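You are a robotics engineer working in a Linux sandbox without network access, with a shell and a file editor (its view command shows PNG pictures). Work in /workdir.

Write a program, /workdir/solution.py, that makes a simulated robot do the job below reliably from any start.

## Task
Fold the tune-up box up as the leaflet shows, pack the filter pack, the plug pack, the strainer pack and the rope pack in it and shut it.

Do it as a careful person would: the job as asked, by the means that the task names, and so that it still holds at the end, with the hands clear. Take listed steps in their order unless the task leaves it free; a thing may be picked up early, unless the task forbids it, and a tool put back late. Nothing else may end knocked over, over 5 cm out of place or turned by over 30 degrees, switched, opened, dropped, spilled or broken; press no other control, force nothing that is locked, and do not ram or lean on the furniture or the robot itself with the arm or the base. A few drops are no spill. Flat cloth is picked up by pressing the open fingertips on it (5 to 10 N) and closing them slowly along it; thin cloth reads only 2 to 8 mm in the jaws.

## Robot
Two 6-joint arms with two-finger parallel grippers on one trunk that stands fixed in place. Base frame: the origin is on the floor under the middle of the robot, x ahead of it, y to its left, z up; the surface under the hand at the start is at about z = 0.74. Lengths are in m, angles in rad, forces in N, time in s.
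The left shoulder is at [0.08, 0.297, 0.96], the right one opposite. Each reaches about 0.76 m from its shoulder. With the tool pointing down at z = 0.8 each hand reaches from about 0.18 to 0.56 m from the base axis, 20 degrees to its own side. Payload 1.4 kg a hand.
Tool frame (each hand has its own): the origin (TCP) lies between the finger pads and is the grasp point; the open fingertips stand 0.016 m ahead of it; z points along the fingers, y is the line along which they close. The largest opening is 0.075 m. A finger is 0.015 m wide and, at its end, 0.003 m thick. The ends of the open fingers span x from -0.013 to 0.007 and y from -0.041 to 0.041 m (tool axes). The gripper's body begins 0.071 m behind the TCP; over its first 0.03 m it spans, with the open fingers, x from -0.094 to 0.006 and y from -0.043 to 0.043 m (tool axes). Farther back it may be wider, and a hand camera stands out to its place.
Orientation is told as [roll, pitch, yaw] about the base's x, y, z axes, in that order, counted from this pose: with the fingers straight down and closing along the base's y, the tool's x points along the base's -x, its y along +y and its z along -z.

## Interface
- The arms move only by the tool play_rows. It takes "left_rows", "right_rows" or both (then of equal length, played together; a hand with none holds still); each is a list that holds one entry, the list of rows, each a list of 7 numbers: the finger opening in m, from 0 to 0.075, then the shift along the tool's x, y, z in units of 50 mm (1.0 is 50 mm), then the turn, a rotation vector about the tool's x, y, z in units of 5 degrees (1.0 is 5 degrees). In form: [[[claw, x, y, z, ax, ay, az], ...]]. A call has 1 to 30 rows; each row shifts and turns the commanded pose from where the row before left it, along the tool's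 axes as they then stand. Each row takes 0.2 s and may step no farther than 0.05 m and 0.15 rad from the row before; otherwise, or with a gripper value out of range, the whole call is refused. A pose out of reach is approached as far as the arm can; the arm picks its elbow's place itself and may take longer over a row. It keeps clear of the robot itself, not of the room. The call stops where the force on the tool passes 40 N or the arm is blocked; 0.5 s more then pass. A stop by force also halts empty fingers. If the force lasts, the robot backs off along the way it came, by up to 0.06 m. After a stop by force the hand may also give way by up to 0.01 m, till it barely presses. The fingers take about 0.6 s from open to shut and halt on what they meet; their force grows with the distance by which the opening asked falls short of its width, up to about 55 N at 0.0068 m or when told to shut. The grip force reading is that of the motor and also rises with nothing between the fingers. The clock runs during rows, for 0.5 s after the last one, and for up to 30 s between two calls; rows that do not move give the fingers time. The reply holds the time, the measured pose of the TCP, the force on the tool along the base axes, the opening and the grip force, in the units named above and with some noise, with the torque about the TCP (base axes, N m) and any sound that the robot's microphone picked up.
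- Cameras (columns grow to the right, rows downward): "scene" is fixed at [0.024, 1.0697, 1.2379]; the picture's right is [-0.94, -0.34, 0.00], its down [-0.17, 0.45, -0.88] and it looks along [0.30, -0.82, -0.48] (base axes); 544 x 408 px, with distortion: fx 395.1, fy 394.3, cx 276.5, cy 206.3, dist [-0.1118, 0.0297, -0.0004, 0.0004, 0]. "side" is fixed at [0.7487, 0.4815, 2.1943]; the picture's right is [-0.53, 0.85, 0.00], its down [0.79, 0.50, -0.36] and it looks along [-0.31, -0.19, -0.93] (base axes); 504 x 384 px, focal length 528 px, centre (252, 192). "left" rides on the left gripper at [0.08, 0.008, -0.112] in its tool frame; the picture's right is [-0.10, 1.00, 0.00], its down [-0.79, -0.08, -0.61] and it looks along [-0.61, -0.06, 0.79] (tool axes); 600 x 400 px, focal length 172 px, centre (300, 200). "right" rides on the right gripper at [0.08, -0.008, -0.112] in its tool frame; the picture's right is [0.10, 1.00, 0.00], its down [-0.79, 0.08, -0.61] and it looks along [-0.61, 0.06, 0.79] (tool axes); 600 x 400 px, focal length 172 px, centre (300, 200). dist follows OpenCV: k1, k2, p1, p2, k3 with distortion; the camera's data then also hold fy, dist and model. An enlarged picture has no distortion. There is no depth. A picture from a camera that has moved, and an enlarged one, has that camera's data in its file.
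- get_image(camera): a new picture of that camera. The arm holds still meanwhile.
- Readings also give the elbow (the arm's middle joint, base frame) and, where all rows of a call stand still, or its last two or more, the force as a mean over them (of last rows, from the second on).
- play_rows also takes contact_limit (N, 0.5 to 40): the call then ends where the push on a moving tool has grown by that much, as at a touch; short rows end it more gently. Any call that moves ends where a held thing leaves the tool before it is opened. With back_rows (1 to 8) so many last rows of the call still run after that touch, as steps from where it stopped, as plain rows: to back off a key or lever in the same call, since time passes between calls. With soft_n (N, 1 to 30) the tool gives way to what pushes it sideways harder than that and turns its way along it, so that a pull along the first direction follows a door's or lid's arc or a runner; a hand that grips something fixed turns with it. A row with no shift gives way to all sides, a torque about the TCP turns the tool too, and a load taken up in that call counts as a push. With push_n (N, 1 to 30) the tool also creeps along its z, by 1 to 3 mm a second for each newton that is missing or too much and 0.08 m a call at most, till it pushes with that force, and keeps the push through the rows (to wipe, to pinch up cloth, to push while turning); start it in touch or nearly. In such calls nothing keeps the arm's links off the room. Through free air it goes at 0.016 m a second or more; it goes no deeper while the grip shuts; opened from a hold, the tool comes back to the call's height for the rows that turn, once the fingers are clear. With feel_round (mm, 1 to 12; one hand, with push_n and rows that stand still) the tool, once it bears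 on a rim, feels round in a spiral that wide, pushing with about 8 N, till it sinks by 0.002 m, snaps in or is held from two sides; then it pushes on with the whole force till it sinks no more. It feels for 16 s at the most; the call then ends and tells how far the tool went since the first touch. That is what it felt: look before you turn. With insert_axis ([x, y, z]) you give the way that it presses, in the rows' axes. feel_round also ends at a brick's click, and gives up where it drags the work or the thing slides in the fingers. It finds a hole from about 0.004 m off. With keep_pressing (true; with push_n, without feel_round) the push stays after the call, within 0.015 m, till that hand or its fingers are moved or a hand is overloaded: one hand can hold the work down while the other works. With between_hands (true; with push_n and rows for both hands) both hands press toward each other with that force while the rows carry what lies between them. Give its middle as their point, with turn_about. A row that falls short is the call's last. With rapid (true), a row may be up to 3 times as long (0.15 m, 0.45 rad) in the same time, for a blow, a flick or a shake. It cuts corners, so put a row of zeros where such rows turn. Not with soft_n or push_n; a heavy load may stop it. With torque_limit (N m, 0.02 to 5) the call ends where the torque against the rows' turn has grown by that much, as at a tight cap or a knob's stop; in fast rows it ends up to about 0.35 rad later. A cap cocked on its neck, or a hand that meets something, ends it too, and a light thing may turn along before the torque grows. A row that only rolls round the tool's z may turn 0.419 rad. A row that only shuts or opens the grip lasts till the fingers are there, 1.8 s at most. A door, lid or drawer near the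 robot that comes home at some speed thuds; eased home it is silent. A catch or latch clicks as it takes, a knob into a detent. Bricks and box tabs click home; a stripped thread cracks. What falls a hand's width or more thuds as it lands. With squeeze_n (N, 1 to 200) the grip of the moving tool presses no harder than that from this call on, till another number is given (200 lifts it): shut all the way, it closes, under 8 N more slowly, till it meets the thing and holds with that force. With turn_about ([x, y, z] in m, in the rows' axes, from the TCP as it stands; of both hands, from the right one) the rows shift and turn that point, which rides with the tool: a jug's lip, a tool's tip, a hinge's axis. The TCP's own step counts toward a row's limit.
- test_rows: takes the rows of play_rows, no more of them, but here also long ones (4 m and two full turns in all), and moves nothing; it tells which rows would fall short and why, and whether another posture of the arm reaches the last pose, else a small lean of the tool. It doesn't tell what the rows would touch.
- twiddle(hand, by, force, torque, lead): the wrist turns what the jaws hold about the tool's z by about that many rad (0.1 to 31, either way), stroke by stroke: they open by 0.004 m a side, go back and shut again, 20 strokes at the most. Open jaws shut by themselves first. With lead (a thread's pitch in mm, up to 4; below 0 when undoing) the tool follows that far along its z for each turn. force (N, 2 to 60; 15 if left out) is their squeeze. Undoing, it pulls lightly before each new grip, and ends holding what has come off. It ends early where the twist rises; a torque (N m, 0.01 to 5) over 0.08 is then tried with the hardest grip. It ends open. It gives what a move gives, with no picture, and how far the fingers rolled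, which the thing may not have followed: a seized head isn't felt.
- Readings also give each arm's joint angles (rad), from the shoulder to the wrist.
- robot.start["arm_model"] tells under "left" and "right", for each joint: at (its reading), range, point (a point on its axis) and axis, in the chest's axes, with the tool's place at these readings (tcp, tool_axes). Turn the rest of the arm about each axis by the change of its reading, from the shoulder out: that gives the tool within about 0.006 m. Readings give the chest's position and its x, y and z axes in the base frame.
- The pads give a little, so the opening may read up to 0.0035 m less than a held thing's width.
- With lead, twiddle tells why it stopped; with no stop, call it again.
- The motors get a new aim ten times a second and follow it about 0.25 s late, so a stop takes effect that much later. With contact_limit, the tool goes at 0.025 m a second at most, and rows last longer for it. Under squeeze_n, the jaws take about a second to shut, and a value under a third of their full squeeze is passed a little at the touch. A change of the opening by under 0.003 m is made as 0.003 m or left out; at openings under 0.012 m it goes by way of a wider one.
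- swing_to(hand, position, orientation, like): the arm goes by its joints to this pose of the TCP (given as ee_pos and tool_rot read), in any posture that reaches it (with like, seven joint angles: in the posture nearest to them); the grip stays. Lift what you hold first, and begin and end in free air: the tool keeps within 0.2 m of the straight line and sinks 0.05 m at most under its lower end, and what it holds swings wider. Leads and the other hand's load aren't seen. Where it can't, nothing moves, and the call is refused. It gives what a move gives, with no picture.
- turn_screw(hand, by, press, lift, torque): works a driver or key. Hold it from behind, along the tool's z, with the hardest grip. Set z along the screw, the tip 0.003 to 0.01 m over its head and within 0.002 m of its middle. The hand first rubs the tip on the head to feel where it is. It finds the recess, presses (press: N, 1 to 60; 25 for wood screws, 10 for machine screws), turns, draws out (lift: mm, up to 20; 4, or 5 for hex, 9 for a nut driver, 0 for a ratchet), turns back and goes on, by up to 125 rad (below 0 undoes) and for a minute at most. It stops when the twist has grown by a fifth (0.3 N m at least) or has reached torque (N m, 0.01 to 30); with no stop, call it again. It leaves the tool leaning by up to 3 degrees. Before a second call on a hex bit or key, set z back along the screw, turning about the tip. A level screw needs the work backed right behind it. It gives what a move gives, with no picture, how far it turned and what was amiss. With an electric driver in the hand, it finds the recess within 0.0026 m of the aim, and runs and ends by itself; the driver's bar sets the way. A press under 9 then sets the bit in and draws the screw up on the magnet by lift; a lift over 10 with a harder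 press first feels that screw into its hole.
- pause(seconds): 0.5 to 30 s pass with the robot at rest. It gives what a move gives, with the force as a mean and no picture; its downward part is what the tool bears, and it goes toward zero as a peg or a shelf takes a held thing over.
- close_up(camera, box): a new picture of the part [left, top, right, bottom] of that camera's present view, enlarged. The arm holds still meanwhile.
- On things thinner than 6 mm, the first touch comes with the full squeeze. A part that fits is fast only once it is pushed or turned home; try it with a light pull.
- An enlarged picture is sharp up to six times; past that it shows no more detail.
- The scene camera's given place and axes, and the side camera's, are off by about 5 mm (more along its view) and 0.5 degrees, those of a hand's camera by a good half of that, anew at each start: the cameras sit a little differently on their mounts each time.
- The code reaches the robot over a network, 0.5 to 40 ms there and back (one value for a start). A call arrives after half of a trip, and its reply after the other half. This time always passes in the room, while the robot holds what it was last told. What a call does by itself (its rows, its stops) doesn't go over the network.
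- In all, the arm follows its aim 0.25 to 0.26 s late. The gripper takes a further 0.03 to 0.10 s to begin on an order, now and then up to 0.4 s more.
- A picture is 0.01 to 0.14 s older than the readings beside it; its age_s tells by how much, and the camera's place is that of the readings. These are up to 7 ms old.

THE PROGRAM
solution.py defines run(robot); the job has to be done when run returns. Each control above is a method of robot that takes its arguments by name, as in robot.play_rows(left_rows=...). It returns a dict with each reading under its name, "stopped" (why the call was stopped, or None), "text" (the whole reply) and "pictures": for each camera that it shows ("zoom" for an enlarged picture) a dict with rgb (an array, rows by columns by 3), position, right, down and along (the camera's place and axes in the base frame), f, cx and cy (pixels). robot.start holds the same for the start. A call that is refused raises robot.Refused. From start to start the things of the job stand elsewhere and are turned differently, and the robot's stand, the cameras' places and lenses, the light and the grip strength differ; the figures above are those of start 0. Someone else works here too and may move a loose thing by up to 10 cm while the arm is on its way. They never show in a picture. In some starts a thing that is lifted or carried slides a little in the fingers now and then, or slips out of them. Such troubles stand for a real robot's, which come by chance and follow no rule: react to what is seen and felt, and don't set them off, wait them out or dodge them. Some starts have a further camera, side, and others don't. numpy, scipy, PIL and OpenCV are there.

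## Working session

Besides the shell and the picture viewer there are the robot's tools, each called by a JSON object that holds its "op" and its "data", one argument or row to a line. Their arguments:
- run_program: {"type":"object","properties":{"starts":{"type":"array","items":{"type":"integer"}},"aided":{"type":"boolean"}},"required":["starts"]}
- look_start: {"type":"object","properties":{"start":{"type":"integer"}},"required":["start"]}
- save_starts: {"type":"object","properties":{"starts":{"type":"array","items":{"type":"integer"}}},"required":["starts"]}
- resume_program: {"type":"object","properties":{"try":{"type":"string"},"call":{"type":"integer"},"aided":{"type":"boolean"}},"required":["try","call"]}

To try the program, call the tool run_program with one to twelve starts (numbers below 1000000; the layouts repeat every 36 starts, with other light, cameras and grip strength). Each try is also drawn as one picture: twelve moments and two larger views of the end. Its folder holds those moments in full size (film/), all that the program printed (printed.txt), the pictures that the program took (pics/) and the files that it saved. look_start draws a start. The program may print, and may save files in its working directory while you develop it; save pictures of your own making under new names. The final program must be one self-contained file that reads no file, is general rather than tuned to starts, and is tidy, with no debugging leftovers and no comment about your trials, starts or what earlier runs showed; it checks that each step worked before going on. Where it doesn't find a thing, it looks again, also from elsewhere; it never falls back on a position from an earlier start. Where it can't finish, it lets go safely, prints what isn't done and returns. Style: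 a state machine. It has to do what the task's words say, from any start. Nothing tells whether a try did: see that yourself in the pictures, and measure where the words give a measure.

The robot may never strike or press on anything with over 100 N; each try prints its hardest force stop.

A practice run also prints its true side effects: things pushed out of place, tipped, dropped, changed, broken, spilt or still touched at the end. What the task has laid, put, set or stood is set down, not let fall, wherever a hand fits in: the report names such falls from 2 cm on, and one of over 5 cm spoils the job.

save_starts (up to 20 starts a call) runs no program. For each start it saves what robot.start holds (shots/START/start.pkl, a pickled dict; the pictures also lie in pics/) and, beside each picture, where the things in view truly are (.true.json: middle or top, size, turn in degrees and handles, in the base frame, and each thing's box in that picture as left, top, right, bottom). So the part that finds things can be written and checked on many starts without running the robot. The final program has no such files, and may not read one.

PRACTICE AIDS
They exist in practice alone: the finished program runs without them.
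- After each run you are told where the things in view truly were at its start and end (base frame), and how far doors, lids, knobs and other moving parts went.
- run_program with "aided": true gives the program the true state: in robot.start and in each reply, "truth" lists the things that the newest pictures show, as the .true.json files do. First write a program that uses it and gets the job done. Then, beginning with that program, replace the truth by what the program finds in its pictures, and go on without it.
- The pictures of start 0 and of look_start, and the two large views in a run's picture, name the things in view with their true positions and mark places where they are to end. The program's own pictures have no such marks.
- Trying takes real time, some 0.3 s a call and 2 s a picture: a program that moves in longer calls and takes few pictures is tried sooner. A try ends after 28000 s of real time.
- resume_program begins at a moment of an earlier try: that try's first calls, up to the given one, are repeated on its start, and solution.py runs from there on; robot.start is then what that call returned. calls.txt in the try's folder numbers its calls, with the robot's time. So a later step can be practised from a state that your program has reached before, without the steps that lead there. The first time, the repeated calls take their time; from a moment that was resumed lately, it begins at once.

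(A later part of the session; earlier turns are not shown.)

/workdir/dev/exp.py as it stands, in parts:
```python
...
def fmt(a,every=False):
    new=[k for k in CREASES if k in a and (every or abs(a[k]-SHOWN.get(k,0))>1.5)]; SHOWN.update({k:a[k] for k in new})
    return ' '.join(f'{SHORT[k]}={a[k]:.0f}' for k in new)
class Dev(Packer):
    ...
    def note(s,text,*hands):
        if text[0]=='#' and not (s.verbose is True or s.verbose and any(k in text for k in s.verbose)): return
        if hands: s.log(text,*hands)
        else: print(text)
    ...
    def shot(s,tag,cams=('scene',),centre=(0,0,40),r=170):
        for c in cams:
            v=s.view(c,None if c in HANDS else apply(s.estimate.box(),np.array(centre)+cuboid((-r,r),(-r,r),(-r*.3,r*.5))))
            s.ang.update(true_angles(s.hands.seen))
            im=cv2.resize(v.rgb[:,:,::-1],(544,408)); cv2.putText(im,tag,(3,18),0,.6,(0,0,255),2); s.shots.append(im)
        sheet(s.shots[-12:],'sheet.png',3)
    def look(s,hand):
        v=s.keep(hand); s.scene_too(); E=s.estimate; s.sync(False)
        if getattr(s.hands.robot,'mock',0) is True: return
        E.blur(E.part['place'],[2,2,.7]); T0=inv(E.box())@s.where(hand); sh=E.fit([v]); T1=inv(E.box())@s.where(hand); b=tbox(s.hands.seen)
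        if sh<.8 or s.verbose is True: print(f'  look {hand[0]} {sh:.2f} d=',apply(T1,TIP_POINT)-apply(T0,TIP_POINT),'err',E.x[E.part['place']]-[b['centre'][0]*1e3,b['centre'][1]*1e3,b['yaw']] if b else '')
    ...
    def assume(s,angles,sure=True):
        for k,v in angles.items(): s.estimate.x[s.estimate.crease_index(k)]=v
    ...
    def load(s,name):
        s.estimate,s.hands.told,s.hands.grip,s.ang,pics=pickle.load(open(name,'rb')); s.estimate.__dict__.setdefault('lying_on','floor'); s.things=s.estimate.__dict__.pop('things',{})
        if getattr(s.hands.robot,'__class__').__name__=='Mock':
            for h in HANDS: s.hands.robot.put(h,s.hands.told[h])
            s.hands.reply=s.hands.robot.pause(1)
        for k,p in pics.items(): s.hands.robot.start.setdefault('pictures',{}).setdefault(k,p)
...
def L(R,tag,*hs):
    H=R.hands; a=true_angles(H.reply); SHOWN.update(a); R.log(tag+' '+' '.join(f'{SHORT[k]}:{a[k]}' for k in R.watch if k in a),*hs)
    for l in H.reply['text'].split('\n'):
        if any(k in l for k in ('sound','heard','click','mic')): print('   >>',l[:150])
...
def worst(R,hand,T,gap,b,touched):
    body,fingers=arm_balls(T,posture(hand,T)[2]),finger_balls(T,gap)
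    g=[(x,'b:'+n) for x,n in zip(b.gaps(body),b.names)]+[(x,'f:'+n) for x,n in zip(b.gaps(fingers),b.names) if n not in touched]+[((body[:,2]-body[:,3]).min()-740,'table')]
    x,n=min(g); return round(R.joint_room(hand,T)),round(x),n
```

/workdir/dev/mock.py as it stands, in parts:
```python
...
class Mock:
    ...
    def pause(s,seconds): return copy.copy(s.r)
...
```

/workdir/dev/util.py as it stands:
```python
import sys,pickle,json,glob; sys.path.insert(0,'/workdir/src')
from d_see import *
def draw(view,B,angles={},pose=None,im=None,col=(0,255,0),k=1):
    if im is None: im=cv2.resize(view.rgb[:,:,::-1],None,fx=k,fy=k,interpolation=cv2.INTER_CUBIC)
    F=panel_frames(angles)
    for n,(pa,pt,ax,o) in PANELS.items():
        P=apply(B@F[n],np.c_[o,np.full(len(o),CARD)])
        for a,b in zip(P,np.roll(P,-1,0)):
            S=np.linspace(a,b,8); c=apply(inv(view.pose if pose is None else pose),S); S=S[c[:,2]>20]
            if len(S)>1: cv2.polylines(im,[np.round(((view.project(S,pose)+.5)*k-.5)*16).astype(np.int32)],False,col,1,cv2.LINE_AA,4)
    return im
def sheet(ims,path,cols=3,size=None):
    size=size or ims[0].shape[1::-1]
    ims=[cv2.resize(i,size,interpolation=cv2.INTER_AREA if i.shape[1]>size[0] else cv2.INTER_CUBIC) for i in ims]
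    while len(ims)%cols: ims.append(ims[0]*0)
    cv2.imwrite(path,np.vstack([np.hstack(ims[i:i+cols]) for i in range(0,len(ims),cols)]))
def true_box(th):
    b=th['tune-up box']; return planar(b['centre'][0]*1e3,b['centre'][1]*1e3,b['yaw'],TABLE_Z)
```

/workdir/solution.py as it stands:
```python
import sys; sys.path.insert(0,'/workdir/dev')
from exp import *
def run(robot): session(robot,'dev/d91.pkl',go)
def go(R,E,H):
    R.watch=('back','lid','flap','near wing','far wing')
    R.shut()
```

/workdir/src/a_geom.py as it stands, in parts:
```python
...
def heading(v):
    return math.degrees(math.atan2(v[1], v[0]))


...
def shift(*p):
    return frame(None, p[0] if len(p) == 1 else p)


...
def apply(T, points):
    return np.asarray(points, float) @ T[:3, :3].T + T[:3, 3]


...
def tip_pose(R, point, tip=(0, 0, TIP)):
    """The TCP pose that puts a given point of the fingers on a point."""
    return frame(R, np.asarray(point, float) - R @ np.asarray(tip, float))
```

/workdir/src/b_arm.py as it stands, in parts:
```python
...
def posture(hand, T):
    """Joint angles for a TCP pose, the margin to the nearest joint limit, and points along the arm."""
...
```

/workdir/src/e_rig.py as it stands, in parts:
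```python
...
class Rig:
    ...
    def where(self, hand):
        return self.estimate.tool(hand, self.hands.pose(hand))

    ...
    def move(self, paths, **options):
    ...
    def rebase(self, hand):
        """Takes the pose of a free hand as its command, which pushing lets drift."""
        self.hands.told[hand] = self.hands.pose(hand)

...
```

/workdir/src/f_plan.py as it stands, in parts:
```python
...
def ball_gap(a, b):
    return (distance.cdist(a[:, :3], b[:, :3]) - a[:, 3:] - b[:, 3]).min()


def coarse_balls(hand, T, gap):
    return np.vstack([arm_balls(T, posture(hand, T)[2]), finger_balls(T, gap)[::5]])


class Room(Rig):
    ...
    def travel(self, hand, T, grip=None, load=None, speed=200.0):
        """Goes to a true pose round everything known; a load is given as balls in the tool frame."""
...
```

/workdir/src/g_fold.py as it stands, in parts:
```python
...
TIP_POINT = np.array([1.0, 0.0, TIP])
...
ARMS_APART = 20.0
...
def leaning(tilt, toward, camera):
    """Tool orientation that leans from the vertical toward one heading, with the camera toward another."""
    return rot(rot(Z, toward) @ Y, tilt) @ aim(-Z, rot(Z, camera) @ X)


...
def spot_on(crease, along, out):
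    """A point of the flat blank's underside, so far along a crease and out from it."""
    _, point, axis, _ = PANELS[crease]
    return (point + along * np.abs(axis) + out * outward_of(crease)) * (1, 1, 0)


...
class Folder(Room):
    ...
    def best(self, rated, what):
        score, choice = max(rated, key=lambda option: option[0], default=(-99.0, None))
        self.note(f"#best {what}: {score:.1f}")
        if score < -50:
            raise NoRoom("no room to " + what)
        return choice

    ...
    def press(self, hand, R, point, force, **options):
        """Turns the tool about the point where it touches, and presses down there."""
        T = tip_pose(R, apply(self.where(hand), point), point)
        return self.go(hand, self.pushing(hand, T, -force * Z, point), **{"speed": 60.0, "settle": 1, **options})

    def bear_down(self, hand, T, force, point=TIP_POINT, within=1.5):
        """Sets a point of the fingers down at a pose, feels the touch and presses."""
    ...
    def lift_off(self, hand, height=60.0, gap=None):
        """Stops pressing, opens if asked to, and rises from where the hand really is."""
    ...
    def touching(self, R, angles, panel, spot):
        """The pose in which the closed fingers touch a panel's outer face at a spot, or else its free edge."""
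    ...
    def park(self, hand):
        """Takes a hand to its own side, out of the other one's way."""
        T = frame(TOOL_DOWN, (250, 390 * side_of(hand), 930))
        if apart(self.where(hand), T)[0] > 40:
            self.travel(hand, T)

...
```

```bash
cd /workdir; cat > src/h_shut.py <<'E'
from g_fold import *


# ---------------------------------------------------------------- shutting the lid

RIDGE_TOP = (-82.5, 56.0)
LID_HALF_SHUT = 50.0
LID_TAKEN = 62.0
TUCK = ((63, 85), (64, 100), (66, 110), (72, 110), (77, 108))       # lid and flap while the flap goes in
FRONT_WALL = ["front", "ridge", "inner", "near front ear", "far front ear"]


class Closer(Folder):
    def lid_pose(self, way, lid, back=90.0):
        """Closed fingers on the lid: the farther it is shut, the nearer to its hinge."""
        R, u = way
        spot = spot_on("lid", u, np.interp(lid, (15, LID_HALF_SHUT), (135, 45)))
        return self.touching(R, {"back": back, "lid": lid}, "lid", spot)

    def back_pose(self, way, back=90.0):
        R, u = way
        return self.touching(R, {"back": back}, "back", spot_on("back", u, 36))

    def corner_pose(self, way, lid, flap):
        """The pose and opening with one fingertip on the lid and the other on its flap."""
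        side, pitch = way
        frames = self.estimate.frames(changes={"back": 90, "lid": lid, "flap": flap})
        tips = [apply(frames[panel], spot_on("flap", 0, out)) for panel, out in (("lid", -24), ("flap", 28))]
        along = frames["floor"][:3, 0]
        R = aim(np.cross(tips[0] - tips[1], along), side * along) @ rot(Y, pitch)
        return tip_pose(R, np.mean(tips, 0), TIP_POINT), np.linalg.norm(tips[0] - tips[1])

    def ridge_pose(self, way):
        R = self.corner_pose(way, 90, 50)[0][:3, :3]
        return tip_pose(R, apply(self.estimate.box(), (0, *RIDGE_TOP)), TIP_POINT)

    def plan_shutting(self):
        """How the left hand pushes lid and back wall, and how the right one holds the front wall and the flap."""
        angles, yaw = self.estimate.angles(), heading(self.estimate.box()[:, 0])
        stages = [(angles["lid"], angles["back"]), (angles["lid"], 90), (30, 90), (LID_HALF_SHUT, 90)]
        blocks = [self.blocks({"lid": lid, "back": back}) for lid, back in stages]
        pushes, tucks = [], []
        for u, tilt, aside, camera in itertools.product((-30, 0), (30, 40), (-30, 0, 30), range(0, 360, 30)):
            way = leaning(tilt, yaw + 90 + aside, camera), u
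            if posture("left", self.back_pose(way))[1] > 5:
                poses = [self.lid_pose(way, *stage) for stage in stages] + [self.back_pose(way)]
                ease = self.ease("left", poses, 0, ["back", "lid", "flap"], blocks + blocks[-1:])
                pushes.append((ease, 0.05 * abs(u) + 0.03 * abs(aside), coarse_balls("left", poses[-2], 0), way))
        stages = ((LID_HALF_SHUT - 10, 40), TUCK[2], TUCK[-1], (92, -15))
        blocks = [self.blocks({"back": 90, "lid": lid, "flap": max(flap, 90 * (lid > 90))}) for lid, flap in stages]
        for way in itertools.product((-1, 1), (-20, -10, 0, 10, 20)):
            poses = [self.corner_pose(way, *stage)[0] for stage in stages] + [self.ridge_pose(way)]
            ease = self.ease("right", poses, 40, ["flap", "lid", *FRONT_WALL], blocks + blocks[-1:])
            tucks.append((ease, 0.15 * abs(way[1]), coarse_balls("right", poses[0], 55), way))
        rooms = [(min(a[0], b[0], ball_gap(a[2], b[2]) - ARMS_APART), a, b) for a in pushes for b in tucks]
        return self.best([(room - a[1] - b[1], (a[3], b[3])) for room, a, b in rooms if room >= 0], "shut the lid")

    def lower_lid(self, push, tuck):
        """The right hand holds the front wall while the left one raises the back wall and brings the wings in."""
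        self.park("left")
        self.travel("right", shift(0, 0, 35) @ self.ridge_pose(tuck), grip=0)
        self.look("right")
        self.bear_down("right", self.ridge_pose(tuck), 10)
        self.note("holding", "right")
        angles = self.estimate.angles()
        self.travel("left", self.lid_pose(push, angles["lid"], angles["back"] - 9) @ shift(0, 0, -30), grip=0)
        self.look("left")
        angles = self.estimate.angles()
        first = min(angles["lid"], LID_HALF_SHUT)
        self.go("left", *[self.lid_pose(push, angles["lid"], back) for back in np.linspace(angles["back"] - 9, 90, 7)],
                *[self.lid_pose(push, lid) for lid in np.linspace(first, LID_HALF_SHUT, 8)], speed=70, settle=1)
        self.L("swept", "left")
        self.assume({"back": 90, "lid": LID_HALF_SHUT})

    def take_corner(self, push, tuck):
        """The right hand takes the lid over at its flap, and the left one moves behind the back wall."""
        flap = self.estimate.angles()["flap"] - 15
        arc = [self.corner_pose(tuck, lid, flap) for lid in np.linspace(LID_HALF_SHUT - 14, LID_TAKEN, 5)]
        aside = shift(-60 * self.estimate.box()[:3, 1])
        self.go("right", shift(0, 0, 12) @ self.where("right"), aside @ shift(0, 0, 20) @ self.ridge_pose(tuck),
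                aside @ arc[0][0], arc[0][0], grip=[0, 0, arc[0][1], arc[0][1]], speed=90, squeeze_n=200)
        self.rebase("right")
        self.go("right", *[T for T, _ in arc], grip=[gap for _, gap in arc], speed=50, settle=1)
        self.L("taken", "left", "right")
        away = shift(0, 0, -22)
        self.go("left", self.where("left") @ away, self.back_pose(push, 70) @ away @ away, self.back_pose(push, 70),
                self.back_pose(push), speed=60, settle=1)
        self.L("backed", "left", "right")

    def tuck_flap(self, push, tuck):
        """Both hands make up for what the soft joints give way to the flap's spring."""
        extra = {hand: np.zeros(3) for hand in HANDS}
        for lid, flap in TUCK:
            T, gap = self.corner_pose(tuck, lid, flap)
            goals = {"left": self.back_pose(push), "right": T}
            for _ in range(3):
                self.move({h: [shift(extra[h]) @ goals[h]] for h in HANDS}, grips={"right": gap}, speed=30, turn=20, settle=1)
                short = {h: apply(goals[h], TIP_POINT) - apply(self.where(h), TIP_POINT) for h in HANDS}
                self.L(f"tuck {lid} {flap} x={extra['left'][1]:.0f},{extra['right'][1]:.0f},{extra['right'][2]:.0f}", "left", "right")
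                if max(map(np.linalg.norm, short.values())) < 2.0:
                    break
                extra = {h: np.clip(extra[h] + 0.9 * short[h], -20, 20) for h in HANDS}

    def press_home(self, push, tuck):
        for lid, flap in ((78, 70), (80, 25), (86, 0), (92, -15)):
            T, gap = self.corner_pose(tuck, lid, flap)
            self.move({"left": [self.back_pose(push)], "right": [T]}, grips={"right": gap}, speed=30, turn=20, settle=1)
            self.L(f"press {lid}", "left", "right")
        self.press("right", T[:3, :3], TIP_POINT, 10)
        self.hands.pause(10)
        self.L("home", "right")
        self.lift_off("right")
        self.L("right off", "right")
        self.go("left", self.back_pose(push, 70), self.back_pose(push, 70) @ shift(0, 0, -60), speed=80)
        self.L("off", "left")
        self.park("right")
        self.park("left")
        self.hands.pause(20)
        self.shot("end", centre=(0, -40, 60), r=130)
        self.note(fmt_all(self))

    def shut(self):
        ways = self.plan_shutting()
        self.lower_lid(*ways)
        self.take_corner(*ways)
        self.tuck_flap(*ways)
        self.press_home(*ways)
def fmt_all(R): return str({k:R.ang[k] for k in ('back','lid','flap','near wing','far wing') if k in R.ang})
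E
sed -i "s/R.watch=.*/R.watch=('back','lid','flap')/" solution.py
python3 dev/mock.py | tail -22 | cut -c1-160
```

```text
TROUBLE no room to shut the lid
calls 0
```

```bash
cd /workdir; cat > /tmp/t.py <<'E'
import sys; sys.path.insert(0,'/workdir/dev')
from exp import *
from mock import Mock
R=Dev(Mock()); R.load('/workdir/dev/d91.pkl'); E=R.estimate
print(E.box()[:3,3],fmt(E.angles(),True))
stages = ((LID_HALF_SHUT - 10, 40), TUCK[2], TUCK[-1], (92, -15))
for way in itertools.product((-1, 1), (-20, 0, 20)):
    b=[R.blocks({"back": 90, "lid": lid, "flap": max(flap, 90 * (lid > 90))}) for lid, flap in stages]
    P=[R.corner_pose(way, *s)[0] for s in stages]+[R.ridge_pose(way)]
    print(way,[worst(R,'right',T,40,bb,["flap", "lid", *FRONT_WALL]) for T,bb in zip(P,b+b[-1:])],P[0][:3,2])
for u, tilt, aside, camera in itertools.product((0,), (30, 40), (0,), range(0, 360, 60)):
    way = leaning(tilt, 90 + aside, camera), u
    print(tilt,camera,worst(R,'left',R.back_pose(way),0,R.blocks({'lid':50,'back':90}),['back','lid','flap']))
E
python3 /tmp/t.py
```

```text
[391. -25. 740.] F=90 R=80 I=99 B=34 L=-1 T=64 nS=90 nFE=90 nBE=86 nW=94 fS=89 fFE=90 fBE=84 fW=90
(-1, -20) [(1, 68, 'b:lid'), (43, 56, 'b:lid'), (36, 55, 'f:floor'), (62, 47, 'f:floor'), (42, 44, 'f:floor')] [ 0.3 -0.4 -0.8]
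(-1, 0) [(-182, 57, 'f:far wing'), (53, 50, 'f:far wing'), (42, 50, 'f:far wing'), (36, 49, 'f:floor'), (61, 46, 'f:floor')] [ 0.  -0.5 -0.9]
(-1, 20) [(-395, 28, 'f:far wing'), (24, 24, 'f:far wing'), (29, 22, 'f:far side'), (3, 21, 'f:far side'), (27, 36, 'f:far side')] [-0.3 -0.4 -0.8]
(1, -20) [(-155, 68, 'b:lid'), (-57, 56, 'b:lid'), (-58, 55, 'f:floor'), (-32, 47, 'f:floor'), (-55, 44, 'f:floor')] [-0.3 -0.4 -0.8]
(1, 0) [(-11, 57, 'f:near wing'), (-37, 49, 'f:near wing'), (-40, 50, 'f:near wing'), (-26, 49, 'f:floor'), (-40, 46, 'f:floor')] [ 0.  -0.5 -0.9]
(1, 20) [(-10, 28, 'f:near wing'), (-20, 24, 'f:near wing'), (-19, 22, 'f:near side'), (-22, 21, 'f:near side'), (-26, 36, 'f:near side')] [ 0.3 -0.4 -0.8]
30 0 (-30, 13, 'f:near back ear')
30 60 (33, 22, 'f:near back ear')
30 120 (60, 23, 'f:far back ear')
30 180 (60, 12, 'f:far back ear')
30 240 (36, 31, 'f:near back ear')
30 300 (-26, 31, 'f:near back ear')
40 0 (-32, 15, 'f:near back ear')
40 60 (32, 23, 'f:near back ear')
40 120 (51, 24, 'f:far back ear')
40 180 (50, 14, 'f:far back ear')
40 240 (38, 31, 'f:far back ear')
40 300 (-24, 31, 'f:near back ear')
```

```bash
cd /workdir; python3 - <<'E'
s=open('src/h_shut.py').read()
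s=s.replace("stages = ((LID_HALF_SHUT - 10, 40), TUCK[2], TUCK[-1], (92, -15))","stages = ((LID_TAKEN, 55), TUCK[2], TUCK[-1], (92, -15))")
s=s.replace('''        flap = self.estimate.angles()["flap"] - 15
        arc = [self.corner_pose(tuck, lid, flap) for lid in np.linspace(LID_HALF_SHUT - 14, LID_TAKEN, 5)]
''','''        T, gap = self.corner_pose(tuck, LID_TAKEN, np.clip(self.estimate.angles()["flap"] - 10, 50, 80))
        corners = [apply(self.estimate.frames(changes={"back": 90, "lid": lid})["lid"], PANELS["flap"][1])
                   for lid in np.linspace(LID_HALF_SHUT - 14, LID_TAKEN, 5)]
        arc = [shift(corner - corners[-1]) @ T for corner in corners]
''')
s=s.replace('''aside @ arc[0][0], arc[0][0], grip=[0, 0, arc[0][1], arc[0][1]], speed=90, squeeze_n=200)''','''shift(0, 0, 100) @ aside @ self.ridge_pose(tuck), shift(0, 0, 15) @ arc[0], grip=[0, 0, gap, gap], speed=90, squeeze_n=200)''')
s=s.replace('''self.go("right", *[T for T, _ in arc], grip=[gap for _, gap in arc], speed=50, settle=1)''','''self.go("right", *arc, speed=50, settle=1)''')
open('src/h_shut.py','w').write(s)
E
python3 dev/mock.py | tail -22 | cut -c1-160
```

```text
3s holding  | r 0,-82,56 F=0,0,0 g=3.0/0N
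6s swept   | l 0,54,85 F=0,0,0 g=3.0/0N
8s taken   | l 0,54,85 F=0,0,0 g=3.0/0N | r 0,-59,120 F=0,0,0 g=47.6/0N
9s backed   | l 0,93,37 F=0,0,0 g=3.0/0N | r 0,-59,120 F=0,0,0 g=47.6/0N
10s tuck 63 85 x=0,0,0   | l 0,93,37 F=0,0,0 g=3.0/0N | r 0,-55,112 F=0,0,0 g=40.5/0N
11s tuck 64 100 x=0,0,0   | l 0,93,37 F=0,0,0 g=3.0/0N | r 0,-53,108 F=0,0,0 g=35.9/0N
12s tuck 66 110 x=0,0,0   | l 0,93,37 F=0,0,0 g=3.0/0N | r 0,-52,103 F=0,0,0 g=32.4/0N
13s tuck 72 110 x=0,0,0   | l 0,93,37 F=0,0,0 g=3.0/0N | r 0,-57,88 F=0,0,0 g=32.4/0N
14s tuck 77 108 x=0,0,0   | l 0,93,37 F=0,0,0 g=3.0/0N | r 0,-59,75 F=0,0,0 g=33.2/0N
15s press 78   | l 0,93,37 F=0,0,0 g=3.0/0N | r 0,-69,75 F=0,0,0 g=44.4/0N
16s press 80   | l 0,93,37 F=0,0,0 g=3.0/0N | r 0,-75,79 F=0,0,0 g=51.4/0N
17s press 86   | l 0,93,37 F=0,0,0 g=3.0/0N | r 0,-77,68 F=0,0,0 g=52.0/0N
18s press 92   | l 0,93,37 F=0,0,0 g=3.0/0N | r 0,-77,54 F=0,0,0 g=51.2/0N
19s home   | r 1,-77,48 F=0,0,0 g=51.2/0N
21s right off   | r 1,-77,111 F=0,0,0 g=51.2/0N
22s off   | l 0,136,85 F=0,0,0 g=3.0/0N
{'back': 33.9, 'lid': -0.7, 'flap': 64.5, 'near wing': 94.0, 'far wing': 89.7}
calls 24
```

{"op": "resume_program", "data": {
  "try": "091_start21",
  "call": 688,
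  "aided": true
}}

```text
start 21: the program ran to its end; ended at 1180 s after 35 calls; force stops 0; side effects: none; picture: runs/093_start21/film.png
truly, at the start (base frame, m): tune-up box middle [0.462, 0.039, 0.741], turned -1.0 degrees; filter pack middle [0.372, -0.276, 0.753], turned 173.0 degrees; tune-up box inside top [0.462, 0.041, 0.743], turned -1.0 degrees; plug pack middle [0.489, -0.223, 0.752], turned 16.0 degrees; strainer pack middle [0.621, -0.353, 0.754], turned 8.0 degrees; rope pack middle [0.631, -0.236, 0.752], turned -141.0 degrees; tune-up box left side middle [0.339, 0.042, 0.741], turned to 0.0 degrees (shut 90.0, open 0.0); tune-up box left front ear middle [0.337, -0.071, 0.741], turned to -0.0 degrees (shut 90.0, open 0.0); tune-up box left back ear middle [0.341, 0.154, 0.741], turned to 0.0 degrees (shut 90.0, open 0.0); tune-up box front wall middle [0.46, -0.074, 0.741], turned to -0.0 degrees (shut 90.0, open 0.0); tune-up box back wall middle [0.464, 0.153, 0.741], turned to -0.0 degrees (shut 90.0, open 0.0); tune-up box wall top middle [0.459, -0.104, 0.741], turned to -0.0 degrees (shut 90.0, open 0.0); tune-up box left lid wing middle [0.354, 0.266, 0.741], turned to 0.0 degrees (shut 90.0, open 0.0); tune-up box inner wall middle [0.459, -0.133, 0.741], turned to -0.0 degrees (shut 90.0, open 0.0); tune-up box lid middle [0.466, 0.261, 0.741], turned to 0.0 degrees (shut 90.0, open 0.0); tune-up box right side middle [0.585, 0.037, 0.741], turned to 0.0 degrees (shut 90.0, open 0.0)
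truly, at the end (base frame, m): tune-up box middle [0.391, -0.029, 0.742], turned -2.0 degrees; filter pack middle [0.372, -0.276, 0.753], turned 173.0 degrees; tune-up box inside top [0.391, -0.028, 0.743], turned -2.0 degrees; plug pack middle [0.489, -0.223, 0.752], turned 16.0 degrees; strainer pack middle [0.621, -0.353, 0.754], turned 8.0 degrees; rope pack middle [0.631, -0.236, 0.752], turned -141.0 degrees; tune-up box wall top middle [0.389, -0.113, 0.795], turned to 80.4 degrees (shut 90.0, open 0.0); tune-up box front wall middle [0.389, -0.116, 0.768], turned to 89.5 degrees (shut 90.0, open 0.0); tune-up box inner wall middle [0.389, -0.109, 0.77], turned to 98.7 degrees (shut 90.0, open 0.0); tune-up box lid flap middle [0.389, -0.104, 0.766], turned to 85.3 degrees (shut 90.0, open 0.0); tune-up box right front ear middle [0.456, -0.115, 0.768], turned to 89.6 degrees (shut 90.0, open 0.0); tune-up box left back ear middle [0.327, 0.056, 0.768], turned to 89.5 degrees (shut 90.0, open 0.0); tune-up box left side middle [0.295, -0.027, 0.768], turned to 90.3 degrees (shut 90.0, open 0.0); tune-up box left lid wing middle [0.301, -0.022, 0.77], turned to 93.4 degrees (shut 90.0, open 0.0); tune-up box back wall middle [0.394, 0.058, 0.768], turned to 87.8 degrees (shut 90.0, open 0.0); tune-up box lid middle [0.391, -0.022, 0.791], turned to 94.5 degrees (shut 90.0, open 0.0)
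truly, parts that move: tune-up box left side turns from 90 (shut) to 0 (open) degrees: 0 at the start, 0 to 90.3 on the way, 90.3 at the end; tune-up box left front ear turns from 90 (shut) to 0 (open) degrees: -0 at the start, -0 to 89.6 on the way, 89.6 at the end; tune-up box left back ear turns from 90 (shut) to 0 (open) degrees: 0 at the start, 0 to 90 on the way, 89.5 at the end; tune-up box front wall turns from 90 (shut) to 0 (open) degrees: -0 at the start, -0 to 89.6 on the way, 89.5 at the end; tune-up box back wall turns from 90 (shut) to 0 (open) degrees: -0 at the start, -0 to 90.5 on the way, 87.8 at the end; tune-up box wall top turns from 90 (shut) to 0 (open) degrees: -0 at the start, -0 to 80.5 on the way, 80.4 at the end; tune-up box left lid wing turns from 90 (shut) to 0 (open) degrees: 0 at the start, 0 to 94 on the way, 93.4 at the end; tune-up box inner wall turns from 90 (shut) to 0 (open) degrees: -0 at the start, -0 to 98.7 on the way, 98.7 at the end
1098s holding F=90 R=80 I=99 B=34 T=64 nS=90 nFE=90 nBE=86 fS=89 fBE=84 box=391,-25,0 | r -1,-84,55 F=1,0,9 g=0.0/37N
  look l 0.74 d= [-2.2 -2.4  4.1] err [-1.8 -1.2 -0.9]
1109s swept B:90.5 L:53.2 T:64.4  box=391,-25,0 | l 0,49,91 F=1,1,2 g=0.0/36N
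1117s taken B:90.5 L:60.9 T:64.4  box=391,-25,0 | l 1,51,88 F=-1,0,2 g=0.0/37N | r -1,-60,121 F=4,3,2 g=47.9/0N
1120s backed B:90.4 L:60.9 T:64.4  box=391,-25,0 | l -1,92,36 F=0,0,-1 g=0.0/36N | r -1,-61,120 F=1,1,1 g=47.9/0N
1122s tuck 63 85 x=0,0,0 B:90.4 L:66.5 T:71.4  box=391,-25,-1 | l -1,92,36 F=0,1,1 g=0.0/37N | r 0,-60,111 F=0,0,0 g=40.3/1N
1123s tuck 63 85 x=1,4,1 B:89.5 L:66.5 T:75.6  box=391,-25,-1 | l 0,93,37 F=-2,1,0 g=0.0/36N | r -1,-56,113 F=-1,-1,0 g=40.3/0N
1124s tuck 64 100 x=1,4,1 B:87.9 L:70.5 T:86.2  box=391,-25,-1 | l -1,94,37 F=0,2,-1 g=0.0/36N | r 0,-56,106 F=3,-1,1 g=36.0/0N
1125s tuck 64 100 x=-0,7,2 B:86.1 L:71.9 T:86.3  box=391,-25,-1 | l -1,94,37 F=0,2,-1 g=0.0/37N | r 0,-54,107 F=-1,-2,0 g=36.0/1N
1126s tuck 66 110 x=-0,7,2 B:85.7 L:74.3 T:95.4  box=391,-24,-1 | l 0,96,37 F=-2,1,0 g=0.0/37N | r 0,-53,102 F=1,-2,1 g=32.5/1N
1127s tuck 66 110 x=-2,7,3 B:85.7 L:74.3 T:95.4  box=391,-24,-1 | l 0,95,37 F=-1,4,0 g=0.0/37N | r 0,-53,102 F=2,-2,1 g=32.5/2N
1128s tuck 66 110 x=-5,7,4 B:85.7 L:74.1 T:98.3  box=391,-25,-1 | l 0,94,37 F=-2,5,1 g=0.0/36N | r 0,-52,102 F=1,-3,0 g=32.5/0N
1130s tuck 72 110 x=-5,7,4 B:86.3 L:78.7 T:99.9  box=391,-25,-1 | l 0,94,37 F=-1,4,0 g=0.0/36N | r 0,-56,88 F=0,-3,2 g=32.5/1N
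1131s tuck 77 108 x=-5,7,4 B:86.8 L:83.1 T:100.0  box=390,-24,-1 | l 0,93,37 F=-2,4,0 g=0.0/37N | r 0,-58,75 F=0,-3,2 g=32.5/1N
1133s press 78 B:86.4 L:79.9 T:92.4  box=391,-28,-2 | l 0,93,37 F=0,0,0 g=0.0/37N | r -1,-67,78 F=-2,0,2 g=44.4/1N
1135s press 80 B:86.7 L:82.0 T:92.5  box=391,-29,-2 | l 0,93,37 F=0,0,0 g=0.0/37N | r -2,-75,80 F=-1,-1,0 g=51.4/0N
1136s press 86 B:87.2 L:87.4 T:90.9  box=391,-29,-2 | l 0,93,37 F=-1,0,0 g=0.0/36N | r -3,-79,69 F=-2,-2,1 g=51.4/0N
1137s press 92 B:87.7 L:93.1 T:86.7  box=391,-29,-2 | l 0,93,37 F=0,0,-1 g=0.0/37N | r -3,-80,56 F=-3,-2,2 g=51.4/0N
1149s home B:87.8 L:94.5 T:85.3  box=391,-29,-2 | r -3,-80,52 F=1,0,4 g=51.4/0N
1151s right off B:87.8 L:94.5 T:85.3  box=391,-29,-2 | r -4,-82,114 F=3,1,-1 g=51.4/0N
1152s off B:87.8 L:94.5 T:85.3  box=391,-29,-2 | l 0,135,83 F=3,0,-2 g=0.0/37N
{'back': 87.8, 'lid': 94.5, 'flap': 85.3, 'near wing': 93.4, 'far wing': 89.5}
```

```bash
cd /workdir; python3 - <<'E'
import sys,glob,pickle; sys.path.insert(0,'dev')
from exp import *
for r in ('085','090','091','093'):
    for f in sorted(glob.glob(f'runs/{r}_start21/v*.pkl')):
        d=pickle.load(open(f,'rb')); print(r,f[-7:-4],d['view'].name[0],fmt(d['ang']),end=' | ')
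    print()
ims=[]
for k in (44,45,46,52,53,54):
    d=pickle.load(open(f'runs/085_start21/v{k:03d}.pkl','rb')); im=cv2.resize(d['view'].rgb[:,:,::-1],(600,400)); cv2.putText(im,str(k),(3,18),0,.6,(0,0,255),2); ims.append(im)
sheet(ims,'view/a.png',2)
E
```

```text
085 001 l  | 085 002 l  | 085 003 s  | 085 004 l  | 085 005 l fS=2 | 085 006 s  | 085 007 l  | 085 008 l fS=5 | 085 009 s  | 085 010 l  | 085 011 l fS=16 | 085 012 s  | 085 013 l  | 085 014 l fS=27 | 085 015 s  | 085 016 l  | 085 017 l fS=37 | 085 018 s  | 085 019 l  | 085 020 l fS=60 | 085 021 s  | 085 022 l  | 085 023 l fS=81 | 085 024 s  | 085 025 l  | 085 026 l nS=27 | 085 027 s  | 085 028 l  | 085 029 l nS=35 | 085 030 s  | 085 031 l  | 085 032 l nS=59 | 085 033 s  | 085 034 l  | 085 035 l nS=80 | 085 036 s  | 085 037 r  | 085 038 l  | 085 039 l nBE=84 | 085 040 s  | 085 041 r  | 085 042 l  | 085 043 l fBE=85 | 085 044 s  | 085 045 l  | 085 046 r  | 085 047 r nS=76 nFE=78 | 085 048 s  | 085 049 l  | 085 050 r  | 085 051 r fFE=84 | 085 052 s  | 085 053 l  | 085 054 l nS=80 | 085 055 s  | 085 056 l  | 085 057 l R=3 | 085 058 s  | 085 059 l  | 085 060 l R=7 I=4 | 085 061 s  | 085 062 l  | 085 063 l R=12 I=7 | 085 064 s  | 085 065 l  | 085 066 r  | 
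090 001 l  | 090 002 l  | 090 003 s  | 090 004 l  | 090 005 r  | 090 006 l F=90 R=81 I=98 nS=89 nFE=90 fS=89 fFE=90 | 090 007 s  | 090 008 l  | 090 009 l  | 090 010 s  | 090 011 l  | 090 012 l B=39 L=2 nS=91 nBE=87 | 090 013 s  | 090 014 l L=-0 | 090 015 l fW=17 | 090 016 s  | 090 017 l  | 090 018 l B=37 fW=31 | 090 019 s  | 090 020 l  | 090 021 l fW=48 | 090 022 s  | 090 023 l  | 090 024 l fW=90 | 090 025 s  | 090 026 l  | 090 027 l T=15 | 090 028 s  | 090 029 l  | 090 030 l B=35 T=18 | 090 031 s  | 090 032 l  | 090 033 l T=21 | 090 034 s  | 090 035 l  | 090 036 l T=34 | 090 037 s  | 090 038 l  | 090 039 l T=65 | 090 040 s  | 090 041 l  | 090 042 l  | 090 043 s  | 090 044 l  | 090 045 l nW=32 | 090 046 s  | 090 047 l  | 090 048 l nW=61 | 090 049 s  | 090 050 l  | 090 051 l nW=94 | 090 052 s  | 
091 001 l  | 091 002 l  | 091 003 s  | 091 004 l  | 091 005 l  | 091 006 s  | 091 007 r  | 
093 001 r  | 093 002 l  | 
```

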